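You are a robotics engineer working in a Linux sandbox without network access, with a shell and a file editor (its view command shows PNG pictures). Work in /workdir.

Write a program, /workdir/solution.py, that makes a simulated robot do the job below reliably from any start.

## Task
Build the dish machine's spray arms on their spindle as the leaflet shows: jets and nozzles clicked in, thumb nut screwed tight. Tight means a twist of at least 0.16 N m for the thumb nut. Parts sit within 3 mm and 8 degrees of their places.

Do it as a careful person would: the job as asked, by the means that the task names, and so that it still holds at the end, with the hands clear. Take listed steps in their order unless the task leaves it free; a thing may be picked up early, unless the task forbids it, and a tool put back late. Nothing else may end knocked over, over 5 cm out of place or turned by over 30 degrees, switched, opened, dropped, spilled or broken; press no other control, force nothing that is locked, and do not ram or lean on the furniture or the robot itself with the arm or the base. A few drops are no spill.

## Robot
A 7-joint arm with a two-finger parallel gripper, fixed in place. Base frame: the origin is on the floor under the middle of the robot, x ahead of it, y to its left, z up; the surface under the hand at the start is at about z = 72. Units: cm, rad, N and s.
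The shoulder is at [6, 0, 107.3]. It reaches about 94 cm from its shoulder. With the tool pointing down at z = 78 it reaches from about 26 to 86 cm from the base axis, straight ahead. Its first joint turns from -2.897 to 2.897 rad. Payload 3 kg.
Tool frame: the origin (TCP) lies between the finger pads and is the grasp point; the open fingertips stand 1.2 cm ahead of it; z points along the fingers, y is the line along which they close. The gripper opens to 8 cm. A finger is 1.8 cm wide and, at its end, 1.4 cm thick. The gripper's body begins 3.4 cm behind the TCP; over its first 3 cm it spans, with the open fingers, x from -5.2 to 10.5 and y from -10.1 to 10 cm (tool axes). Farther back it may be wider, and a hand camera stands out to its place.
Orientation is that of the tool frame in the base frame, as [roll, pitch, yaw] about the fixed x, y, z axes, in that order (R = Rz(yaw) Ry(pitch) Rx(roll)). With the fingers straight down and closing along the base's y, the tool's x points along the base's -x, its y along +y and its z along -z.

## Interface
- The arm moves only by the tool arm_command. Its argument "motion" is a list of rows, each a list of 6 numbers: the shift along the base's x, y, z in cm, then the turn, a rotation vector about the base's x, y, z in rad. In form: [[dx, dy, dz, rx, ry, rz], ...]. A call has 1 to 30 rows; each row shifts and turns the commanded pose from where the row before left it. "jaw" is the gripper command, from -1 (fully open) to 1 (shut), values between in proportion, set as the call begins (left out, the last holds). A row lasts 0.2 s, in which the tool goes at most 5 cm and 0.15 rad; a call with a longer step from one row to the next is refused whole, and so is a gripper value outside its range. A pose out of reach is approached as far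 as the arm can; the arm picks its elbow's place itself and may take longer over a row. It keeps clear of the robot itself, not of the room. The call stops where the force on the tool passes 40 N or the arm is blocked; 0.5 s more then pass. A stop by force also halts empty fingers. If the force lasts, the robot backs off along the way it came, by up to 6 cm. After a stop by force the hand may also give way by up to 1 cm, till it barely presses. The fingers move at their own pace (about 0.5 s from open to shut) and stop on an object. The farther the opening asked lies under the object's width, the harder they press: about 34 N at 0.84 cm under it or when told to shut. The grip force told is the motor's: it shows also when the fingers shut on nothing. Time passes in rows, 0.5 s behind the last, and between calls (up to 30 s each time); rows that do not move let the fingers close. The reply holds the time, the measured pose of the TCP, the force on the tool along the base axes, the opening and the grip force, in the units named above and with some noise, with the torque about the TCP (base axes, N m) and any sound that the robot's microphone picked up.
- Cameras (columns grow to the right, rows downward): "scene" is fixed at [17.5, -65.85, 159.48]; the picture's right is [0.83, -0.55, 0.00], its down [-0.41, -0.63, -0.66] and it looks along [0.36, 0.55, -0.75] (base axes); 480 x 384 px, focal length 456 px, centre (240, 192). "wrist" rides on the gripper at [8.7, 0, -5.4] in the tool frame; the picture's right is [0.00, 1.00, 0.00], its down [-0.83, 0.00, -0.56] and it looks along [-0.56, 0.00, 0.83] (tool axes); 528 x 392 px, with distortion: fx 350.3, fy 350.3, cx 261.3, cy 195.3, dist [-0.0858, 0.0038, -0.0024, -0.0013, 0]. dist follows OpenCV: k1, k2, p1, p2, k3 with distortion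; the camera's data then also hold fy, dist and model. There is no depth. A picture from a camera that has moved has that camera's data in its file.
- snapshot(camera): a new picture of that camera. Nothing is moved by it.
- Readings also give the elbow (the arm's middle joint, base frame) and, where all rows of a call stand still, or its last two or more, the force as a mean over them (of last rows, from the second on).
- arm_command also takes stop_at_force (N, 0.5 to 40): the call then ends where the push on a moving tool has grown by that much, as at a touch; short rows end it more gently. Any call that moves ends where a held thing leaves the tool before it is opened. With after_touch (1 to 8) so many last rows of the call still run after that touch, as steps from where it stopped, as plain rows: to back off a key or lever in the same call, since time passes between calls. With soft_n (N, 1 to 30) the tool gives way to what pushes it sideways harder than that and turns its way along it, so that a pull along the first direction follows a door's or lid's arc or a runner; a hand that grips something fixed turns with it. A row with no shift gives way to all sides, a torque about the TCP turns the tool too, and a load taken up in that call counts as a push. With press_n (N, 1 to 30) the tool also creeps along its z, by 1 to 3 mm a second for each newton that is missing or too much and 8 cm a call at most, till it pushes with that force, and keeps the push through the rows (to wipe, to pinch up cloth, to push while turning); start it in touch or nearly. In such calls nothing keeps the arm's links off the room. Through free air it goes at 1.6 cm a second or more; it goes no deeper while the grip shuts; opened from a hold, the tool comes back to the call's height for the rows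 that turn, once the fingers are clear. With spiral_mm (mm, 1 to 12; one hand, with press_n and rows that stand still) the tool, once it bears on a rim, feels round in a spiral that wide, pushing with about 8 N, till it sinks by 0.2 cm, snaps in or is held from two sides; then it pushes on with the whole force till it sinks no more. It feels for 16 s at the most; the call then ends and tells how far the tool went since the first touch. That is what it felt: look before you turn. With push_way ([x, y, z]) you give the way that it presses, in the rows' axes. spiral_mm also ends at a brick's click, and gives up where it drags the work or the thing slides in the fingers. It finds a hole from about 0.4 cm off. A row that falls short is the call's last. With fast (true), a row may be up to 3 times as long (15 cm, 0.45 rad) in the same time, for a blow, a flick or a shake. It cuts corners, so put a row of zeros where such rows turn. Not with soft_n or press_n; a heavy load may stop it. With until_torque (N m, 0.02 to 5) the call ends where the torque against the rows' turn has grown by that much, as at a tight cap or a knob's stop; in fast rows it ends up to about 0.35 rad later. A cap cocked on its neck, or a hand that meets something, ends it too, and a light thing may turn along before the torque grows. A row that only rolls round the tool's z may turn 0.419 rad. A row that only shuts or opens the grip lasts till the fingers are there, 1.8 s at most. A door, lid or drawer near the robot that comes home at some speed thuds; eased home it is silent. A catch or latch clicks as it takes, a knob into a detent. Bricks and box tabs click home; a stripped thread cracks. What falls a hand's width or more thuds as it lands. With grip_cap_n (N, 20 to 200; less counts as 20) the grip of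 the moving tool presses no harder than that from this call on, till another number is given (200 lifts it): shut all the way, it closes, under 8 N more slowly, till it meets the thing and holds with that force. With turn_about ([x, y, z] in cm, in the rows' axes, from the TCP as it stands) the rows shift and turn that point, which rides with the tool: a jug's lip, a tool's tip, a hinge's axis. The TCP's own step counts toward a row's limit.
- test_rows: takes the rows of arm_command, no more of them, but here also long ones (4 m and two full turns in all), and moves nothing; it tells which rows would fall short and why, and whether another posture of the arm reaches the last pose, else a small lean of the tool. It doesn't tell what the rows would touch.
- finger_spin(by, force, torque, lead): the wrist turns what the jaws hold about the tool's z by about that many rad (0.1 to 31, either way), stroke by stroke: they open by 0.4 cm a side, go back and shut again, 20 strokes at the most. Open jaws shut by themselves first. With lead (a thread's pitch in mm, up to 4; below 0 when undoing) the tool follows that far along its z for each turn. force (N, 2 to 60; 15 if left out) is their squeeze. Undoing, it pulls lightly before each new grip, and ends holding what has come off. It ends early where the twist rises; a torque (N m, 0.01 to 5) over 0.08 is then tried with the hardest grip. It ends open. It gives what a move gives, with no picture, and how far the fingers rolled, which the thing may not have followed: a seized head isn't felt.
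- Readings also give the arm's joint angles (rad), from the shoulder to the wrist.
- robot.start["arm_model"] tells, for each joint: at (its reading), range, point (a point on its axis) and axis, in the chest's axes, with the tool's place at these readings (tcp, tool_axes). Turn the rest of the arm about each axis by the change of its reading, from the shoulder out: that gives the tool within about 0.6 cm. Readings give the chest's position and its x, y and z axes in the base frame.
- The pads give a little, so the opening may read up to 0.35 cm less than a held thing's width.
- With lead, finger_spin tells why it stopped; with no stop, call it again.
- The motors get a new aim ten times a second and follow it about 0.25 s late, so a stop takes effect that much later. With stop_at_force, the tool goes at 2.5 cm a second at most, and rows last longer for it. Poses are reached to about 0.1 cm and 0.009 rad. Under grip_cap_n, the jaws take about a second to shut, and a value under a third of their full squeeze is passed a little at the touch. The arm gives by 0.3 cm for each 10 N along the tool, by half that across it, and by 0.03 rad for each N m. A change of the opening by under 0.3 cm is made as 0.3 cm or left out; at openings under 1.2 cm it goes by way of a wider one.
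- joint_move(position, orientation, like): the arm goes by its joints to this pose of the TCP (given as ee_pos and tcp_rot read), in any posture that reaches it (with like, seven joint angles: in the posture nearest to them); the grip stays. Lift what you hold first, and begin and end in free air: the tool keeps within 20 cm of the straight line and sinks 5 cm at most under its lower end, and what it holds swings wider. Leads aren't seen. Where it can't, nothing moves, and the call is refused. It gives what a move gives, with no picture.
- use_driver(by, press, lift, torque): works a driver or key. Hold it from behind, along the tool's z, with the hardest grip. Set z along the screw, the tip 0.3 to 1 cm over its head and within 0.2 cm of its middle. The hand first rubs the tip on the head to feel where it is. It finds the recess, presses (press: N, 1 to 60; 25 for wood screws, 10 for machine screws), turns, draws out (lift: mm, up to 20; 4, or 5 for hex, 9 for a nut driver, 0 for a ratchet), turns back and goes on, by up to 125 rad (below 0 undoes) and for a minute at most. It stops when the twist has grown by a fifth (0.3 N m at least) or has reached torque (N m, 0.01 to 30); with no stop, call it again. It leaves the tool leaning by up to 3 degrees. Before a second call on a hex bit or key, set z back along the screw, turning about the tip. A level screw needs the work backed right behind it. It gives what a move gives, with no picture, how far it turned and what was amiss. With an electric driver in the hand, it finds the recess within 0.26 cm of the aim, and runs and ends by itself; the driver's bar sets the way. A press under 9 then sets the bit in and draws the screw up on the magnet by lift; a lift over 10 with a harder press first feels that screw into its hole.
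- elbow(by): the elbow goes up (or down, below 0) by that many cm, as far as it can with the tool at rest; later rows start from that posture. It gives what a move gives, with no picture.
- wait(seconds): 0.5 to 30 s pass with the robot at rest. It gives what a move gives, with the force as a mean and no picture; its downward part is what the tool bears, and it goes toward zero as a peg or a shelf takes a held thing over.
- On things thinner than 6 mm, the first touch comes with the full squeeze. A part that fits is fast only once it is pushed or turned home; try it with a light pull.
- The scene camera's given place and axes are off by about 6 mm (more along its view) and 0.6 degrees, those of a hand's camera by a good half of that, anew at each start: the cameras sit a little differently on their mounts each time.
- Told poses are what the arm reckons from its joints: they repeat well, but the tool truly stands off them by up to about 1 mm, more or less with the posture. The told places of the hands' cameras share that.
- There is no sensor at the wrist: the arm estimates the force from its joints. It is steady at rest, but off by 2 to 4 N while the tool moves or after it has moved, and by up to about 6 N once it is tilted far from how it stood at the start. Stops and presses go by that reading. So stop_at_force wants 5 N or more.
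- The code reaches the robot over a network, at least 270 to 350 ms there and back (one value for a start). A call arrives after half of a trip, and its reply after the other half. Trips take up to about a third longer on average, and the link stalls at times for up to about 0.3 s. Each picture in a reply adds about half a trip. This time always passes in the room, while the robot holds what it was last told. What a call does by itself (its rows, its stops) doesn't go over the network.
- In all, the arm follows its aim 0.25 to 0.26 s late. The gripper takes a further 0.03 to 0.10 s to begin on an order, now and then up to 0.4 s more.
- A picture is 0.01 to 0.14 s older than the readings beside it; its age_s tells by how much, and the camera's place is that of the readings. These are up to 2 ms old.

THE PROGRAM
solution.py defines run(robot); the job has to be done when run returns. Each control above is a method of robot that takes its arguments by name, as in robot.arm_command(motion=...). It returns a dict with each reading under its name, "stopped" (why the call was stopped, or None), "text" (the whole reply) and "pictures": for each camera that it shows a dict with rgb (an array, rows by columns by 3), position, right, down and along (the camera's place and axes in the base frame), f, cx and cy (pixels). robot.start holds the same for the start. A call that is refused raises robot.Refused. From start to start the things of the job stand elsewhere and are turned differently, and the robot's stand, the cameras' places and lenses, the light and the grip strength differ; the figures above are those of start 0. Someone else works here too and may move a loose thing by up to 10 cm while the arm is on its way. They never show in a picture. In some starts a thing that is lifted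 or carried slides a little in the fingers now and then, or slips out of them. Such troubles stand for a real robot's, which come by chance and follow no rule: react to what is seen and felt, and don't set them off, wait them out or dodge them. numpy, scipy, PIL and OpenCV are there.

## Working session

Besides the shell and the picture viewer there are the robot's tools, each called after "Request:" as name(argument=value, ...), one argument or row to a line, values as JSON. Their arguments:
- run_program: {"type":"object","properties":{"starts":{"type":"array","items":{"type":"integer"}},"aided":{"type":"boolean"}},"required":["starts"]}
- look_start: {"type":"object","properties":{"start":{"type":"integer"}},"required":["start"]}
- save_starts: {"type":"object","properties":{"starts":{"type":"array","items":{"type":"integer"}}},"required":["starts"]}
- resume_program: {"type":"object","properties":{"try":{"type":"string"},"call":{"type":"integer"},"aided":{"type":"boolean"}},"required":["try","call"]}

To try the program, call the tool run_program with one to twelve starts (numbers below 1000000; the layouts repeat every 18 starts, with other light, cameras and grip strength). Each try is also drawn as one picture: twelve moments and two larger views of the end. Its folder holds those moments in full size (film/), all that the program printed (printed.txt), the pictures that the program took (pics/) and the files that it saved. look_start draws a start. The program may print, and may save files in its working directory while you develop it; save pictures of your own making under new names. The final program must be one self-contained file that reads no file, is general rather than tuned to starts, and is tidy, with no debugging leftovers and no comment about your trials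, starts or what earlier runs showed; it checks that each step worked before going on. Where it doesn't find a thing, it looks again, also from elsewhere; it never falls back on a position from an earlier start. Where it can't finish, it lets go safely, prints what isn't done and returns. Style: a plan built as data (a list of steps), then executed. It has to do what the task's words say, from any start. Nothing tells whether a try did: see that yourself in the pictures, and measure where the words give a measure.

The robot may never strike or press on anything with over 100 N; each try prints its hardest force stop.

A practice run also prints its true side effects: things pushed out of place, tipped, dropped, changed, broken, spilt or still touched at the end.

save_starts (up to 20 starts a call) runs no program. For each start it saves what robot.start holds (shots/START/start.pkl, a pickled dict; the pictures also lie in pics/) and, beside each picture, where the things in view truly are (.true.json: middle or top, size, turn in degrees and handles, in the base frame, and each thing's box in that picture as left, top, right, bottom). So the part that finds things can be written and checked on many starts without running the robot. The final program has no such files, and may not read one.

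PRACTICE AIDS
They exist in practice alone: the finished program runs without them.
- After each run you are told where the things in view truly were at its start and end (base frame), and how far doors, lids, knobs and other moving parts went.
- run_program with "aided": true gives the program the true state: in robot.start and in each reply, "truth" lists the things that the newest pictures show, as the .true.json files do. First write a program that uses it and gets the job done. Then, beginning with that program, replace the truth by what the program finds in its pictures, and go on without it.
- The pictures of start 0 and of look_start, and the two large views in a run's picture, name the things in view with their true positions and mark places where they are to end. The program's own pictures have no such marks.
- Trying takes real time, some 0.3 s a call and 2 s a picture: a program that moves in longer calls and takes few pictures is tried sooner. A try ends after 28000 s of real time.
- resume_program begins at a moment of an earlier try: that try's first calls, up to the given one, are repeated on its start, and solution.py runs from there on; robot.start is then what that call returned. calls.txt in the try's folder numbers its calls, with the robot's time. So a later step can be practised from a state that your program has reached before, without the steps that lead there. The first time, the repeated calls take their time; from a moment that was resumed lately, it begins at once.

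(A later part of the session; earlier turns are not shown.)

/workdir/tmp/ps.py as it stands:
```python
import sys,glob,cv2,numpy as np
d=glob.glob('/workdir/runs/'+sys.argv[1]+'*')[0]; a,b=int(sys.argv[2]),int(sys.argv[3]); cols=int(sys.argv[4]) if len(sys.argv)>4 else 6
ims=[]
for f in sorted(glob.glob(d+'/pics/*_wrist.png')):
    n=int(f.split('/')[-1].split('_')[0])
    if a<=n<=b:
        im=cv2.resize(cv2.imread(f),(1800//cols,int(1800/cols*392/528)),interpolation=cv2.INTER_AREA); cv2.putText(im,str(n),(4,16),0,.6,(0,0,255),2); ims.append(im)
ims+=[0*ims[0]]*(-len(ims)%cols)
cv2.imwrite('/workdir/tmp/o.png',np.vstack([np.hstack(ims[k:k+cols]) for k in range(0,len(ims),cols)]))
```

```bash
cd /workdir; python tmp/ps.py 056_start445 636 700 4; sed -n '591,603p' runs/056_start445/calls.txt | tr '\n' ';' | sed 's/ s arm_command//g'
```

```text
591 1235.5 s snapshot;592 1239.8;593 1240.1 s snapshot;594 1242.1;595 1243.7;596 1247.0;597 1248.2;598 1249.8;599 1251.1;600 1251.4 s snapshot;601 1254.8;602 1255.2 s snapshot;603 1257.1;
```

View /workdir/tmp/o.png

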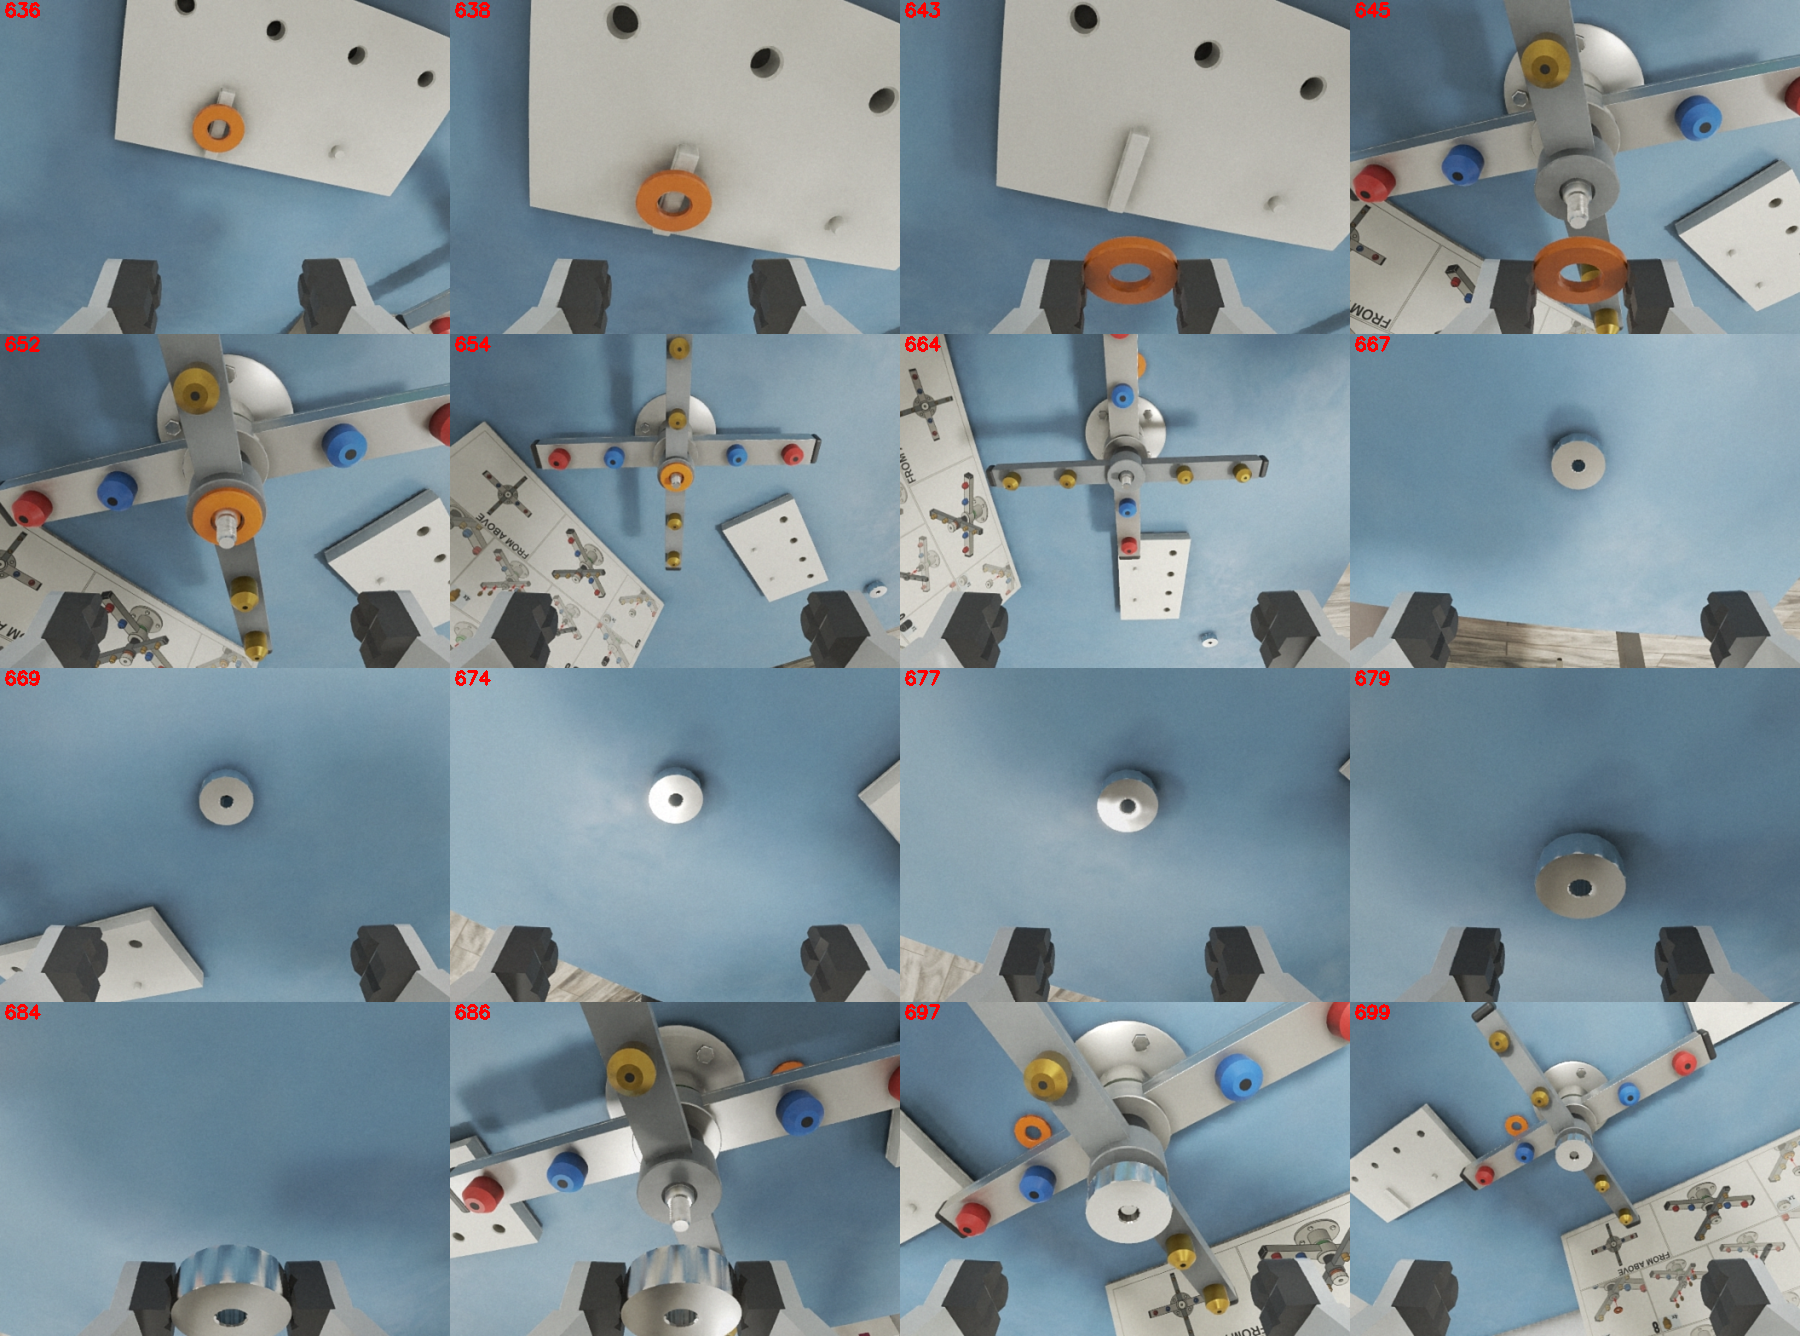

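```bash
cd /workdir; sed -n '602,612p' runs/056_start445/calls.txt | tr '\n' ';' | sed 's/ s arm_command//g'; cat > solution.py <<'E'
def run(robot):
    s = robot.start
    print(s["ee_pos"], s["tcp_rot"], s["contact_force"], s["finger_gap"], s["stopped"], [l for l in s["text"].splitlines() if "stop" in l or "heard" in l])
    robot.snapshot(camera="scene")
    robot.snapshot(camera="wrist")
E
cp solution.py tmp/probe.py
```

```text
602 1255.2 s snapshot;603 1257.1;604 1262.3;605 1266.8;606 1268.0;607 1273.9;608 1275.2;609 1277.2;610 1281.3;611 1282.6;612 1283.0 s snapshot;
```

Request:
resume_program(
  try="056_start445",
  call=605,
)

```text
start 445: the program ran to its end; ended at 1268 s after 2 calls; force stops 0; side effects: none; picture: runs/057_start445/film.png
truly, at the start (base frame, cm): arm bearing middle [40.3, 43.0, 72.5], turned 28.0 degrees; wash arm middle [36.8, 78.5, 73.2], turned 120.0 degrees; arm spacer middle [56.2, 43.8, 73.1], turned -166.0 degrees; rinse arm middle [72.2, 43.7, 73.0], turned 131.0 degrees; thrust washer middle [71.6, 27.8, 74.8], turned -45.0 degrees; red jet middle [24.8, 57.3, 73.0], turned -64.0 degrees; blue jet middle [11.7, 59.3, 73.0], turned -167.0 degrees; blue jet middle [50.6, 31.6, 73.0], turned 7.0 degrees; red jet middle [53.7, 60.2, 73.0], turned 15.0 degrees; rinse nozzle middle [57.2, 54.7, 72.7], turned -120.0 degrees; rinse nozzle middle [43.8, 36.2, 72.7], turned 54.0 degrees; rinse nozzle middle [50.6, 38.9, 72.7], turned -132.0 degrees; rinse nozzle middle [60.5, 24.1, 72.7], turned 156.0 degrees; thumb nut middle [60.8, 58.0, 72.8], turned 17.0 degrees; nozzle rack middle [66.8, 28.6, 73.3], turned -45.0 degrees
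truly, at the end (base frame, cm): wash arm middle [51.3, 49.9, 77.7], turned -165.0 degrees; arm spacer middle [51.3, 49.8, 80.0], turned -144.0 degrees; rinse arm middle [51.3, 49.8, 82.1], turned -77.0 degrees; thrust washer middle [51.2, 49.8, 83.3], turned -13.0 degrees; red jet middle [39.2, 46.6, 78.6], turned 136.0 degrees; blue jet middle [57.6, 51.6, 78.6], turned -67.0 degrees; blue jet middle [45.0, 48.2, 78.6], turned -75.0 degrees; red jet middle [63.4, 53.1, 78.6], turned -51.0 degrees; rinse nozzle middle [53.7, 39.1, 82.9], turned -103.0 degrees; rinse nozzle middle [52.5, 44.5, 82.9], turned -164.0 degrees; rinse nozzle middle [48.9, 60.5, 82.9], turned 156.0 degrees; rinse nozzle middle [50.1, 55.2, 82.9], turned -102.0 degrees; thumb nut middle [7.0, 70.0, 72.8], turned 47.0 degrees; jet rack middle [30.1, 65.4, 73.2], turned -45.0 degrees; nozzle rack middle [66.8, 28.6, 73.3], turned -45.0 degrees; spray arm leaflet middle [66.8, 75.3, 85.3], turned -45.0 degrees
[37.21, 46.22, 78.1] [-3.134, -0.351, 0.257] [1.3, 1.6, 1.7] 4.59 None []
```

Request:
resume_program(
  try="056_start445",
  call=607,
)

```text
start 445: the program ran to its end; ended at 1275 s after 2 calls; force stops 0; side effects: none; picture: runs/058_start445/film.png
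truly, at the start (base frame, cm): arm bearing middle [40.3, 43.0, 72.5], turned 28.0 degrees; wash arm middle [36.8, 78.5, 73.2], turned 120.0 degrees; arm spacer middle [56.2, 43.8, 73.1], turned -166.0 degrees; rinse arm middle [72.2, 43.7, 73.0], turned 131.0 degrees; thrust washer middle [71.6, 27.8, 74.8], turned -45.0 degrees; red jet middle [24.8, 57.3, 73.0], turned -64.0 degrees; blue jet middle [11.7, 59.3, 73.0], turned -167.0 degrees; blue jet middle [50.6, 31.6, 73.0], turned 7.0 degrees; red jet middle [53.7, 60.2, 73.0], turned 15.0 degrees; rinse nozzle middle [57.2, 54.7, 72.7], turned -120.0 degrees; rinse nozzle middle [43.8, 36.2, 72.7], turned 54.0 degrees; rinse nozzle middle [50.6, 38.9, 72.7], turned -132.0 degrees; rinse nozzle middle [60.5, 24.1, 72.7], turned 156.0 degrees; thumb nut middle [60.8, 58.0, 72.8], turned 17.0 degrees; nozzle rack middle [66.8, 28.6, 73.3], turned -45.0 degrees
truly, at the end (base frame, cm): wash arm middle [51.3, 49.9, 77.7], turned 136.0 degrees; rinse arm middle [51.3, 49.9, 82.1], turned -134.0 degrees; red jet middle [42.3, 58.6, 78.6], turned 77.0 degrees; blue jet middle [46.6, 54.4, 78.6], turned -134.0 degrees; red jet middle [60.3, 41.2, 78.6], turned -110.0 degrees; rinse nozzle middle [43.7, 41.9, 82.8], turned -159.0 degrees; thumb nut middle [7.0, 70.0, 72.8], turned 47.0 degrees; jet rack middle [30.1, 65.4, 73.2], turned -45.0 degrees; spray arm leaflet middle [66.8, 75.3, 85.3], turned -45.0 degrees; nozzle rack middle [66.8, 28.6, 73.3], turned -45.0 degrees
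[40.83, 60.05, 78.08] [-3.14, -0.349, -0.784] [0.8, 0.5, 0.9] 3.29 None []
```

```bash
cd /workdir; ls runs/057_start445/pics runs/058_start445/pics runs/058_start445/film | tr '\n' ' '; python - <<'E'
import cv2,glob,numpy as np
rows=[]
for r in ('057','058'):
    fs=sorted(glob.glob(f'/workdir/runs/{r}_start445/pics/*.png'))[-2:]
    rows.append(np.hstack([cv2.resize(cv2.imread(f),(800,620),interpolation=cv2.INTER_CUBIC) for f in fs]))
cv2.imwrite('/workdir/tmp/o.png',np.vstack(rows))
E
```

```text
runs/057_start445/pics: 659_scene.json 659_scene.png 660_wrist.json 660_wrist.png  runs/058_start445/film: 00_1262s.png 01_1262s.png 02_1262s.png 03_1274s.png 04_1274s.png 05_1274s.png 06_1274s.png 07_1274s.png 08_1274s.png 09_1275s.png 10_1275s.png 11_1275s.png  runs/058_start445/pics: 662_scene.json 662_scene.png 663_wrist.json 663_wrist.png 
```

View /workdir/tmp/o.png

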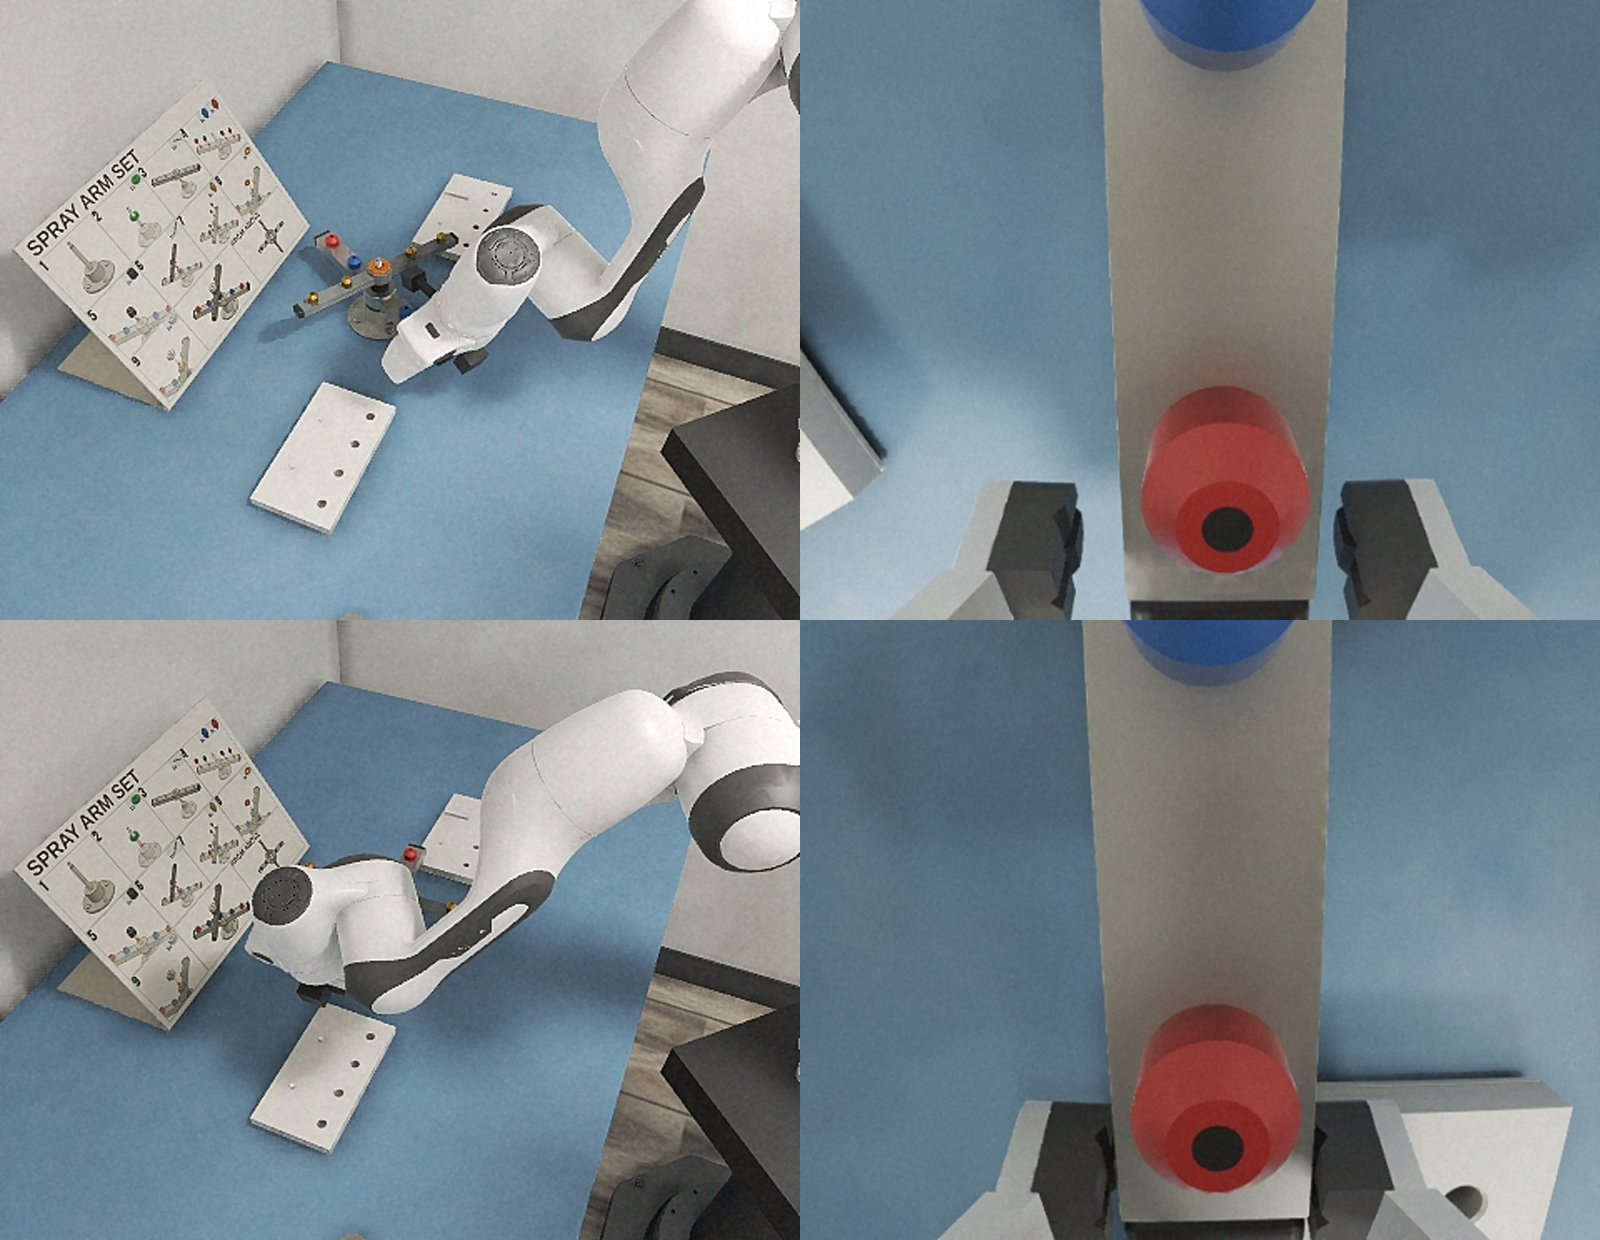

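```bash
cd /workdir && cp final_056.py solution.py && wc -l src/*
```

```text
   265 src/a_shapes.py
   341 src/b_vision.py
   357 src/c_world.py
   357 src/d_arm.py
   384 src/e_plan.py
   712 src/f_job.py
  2416 total
```

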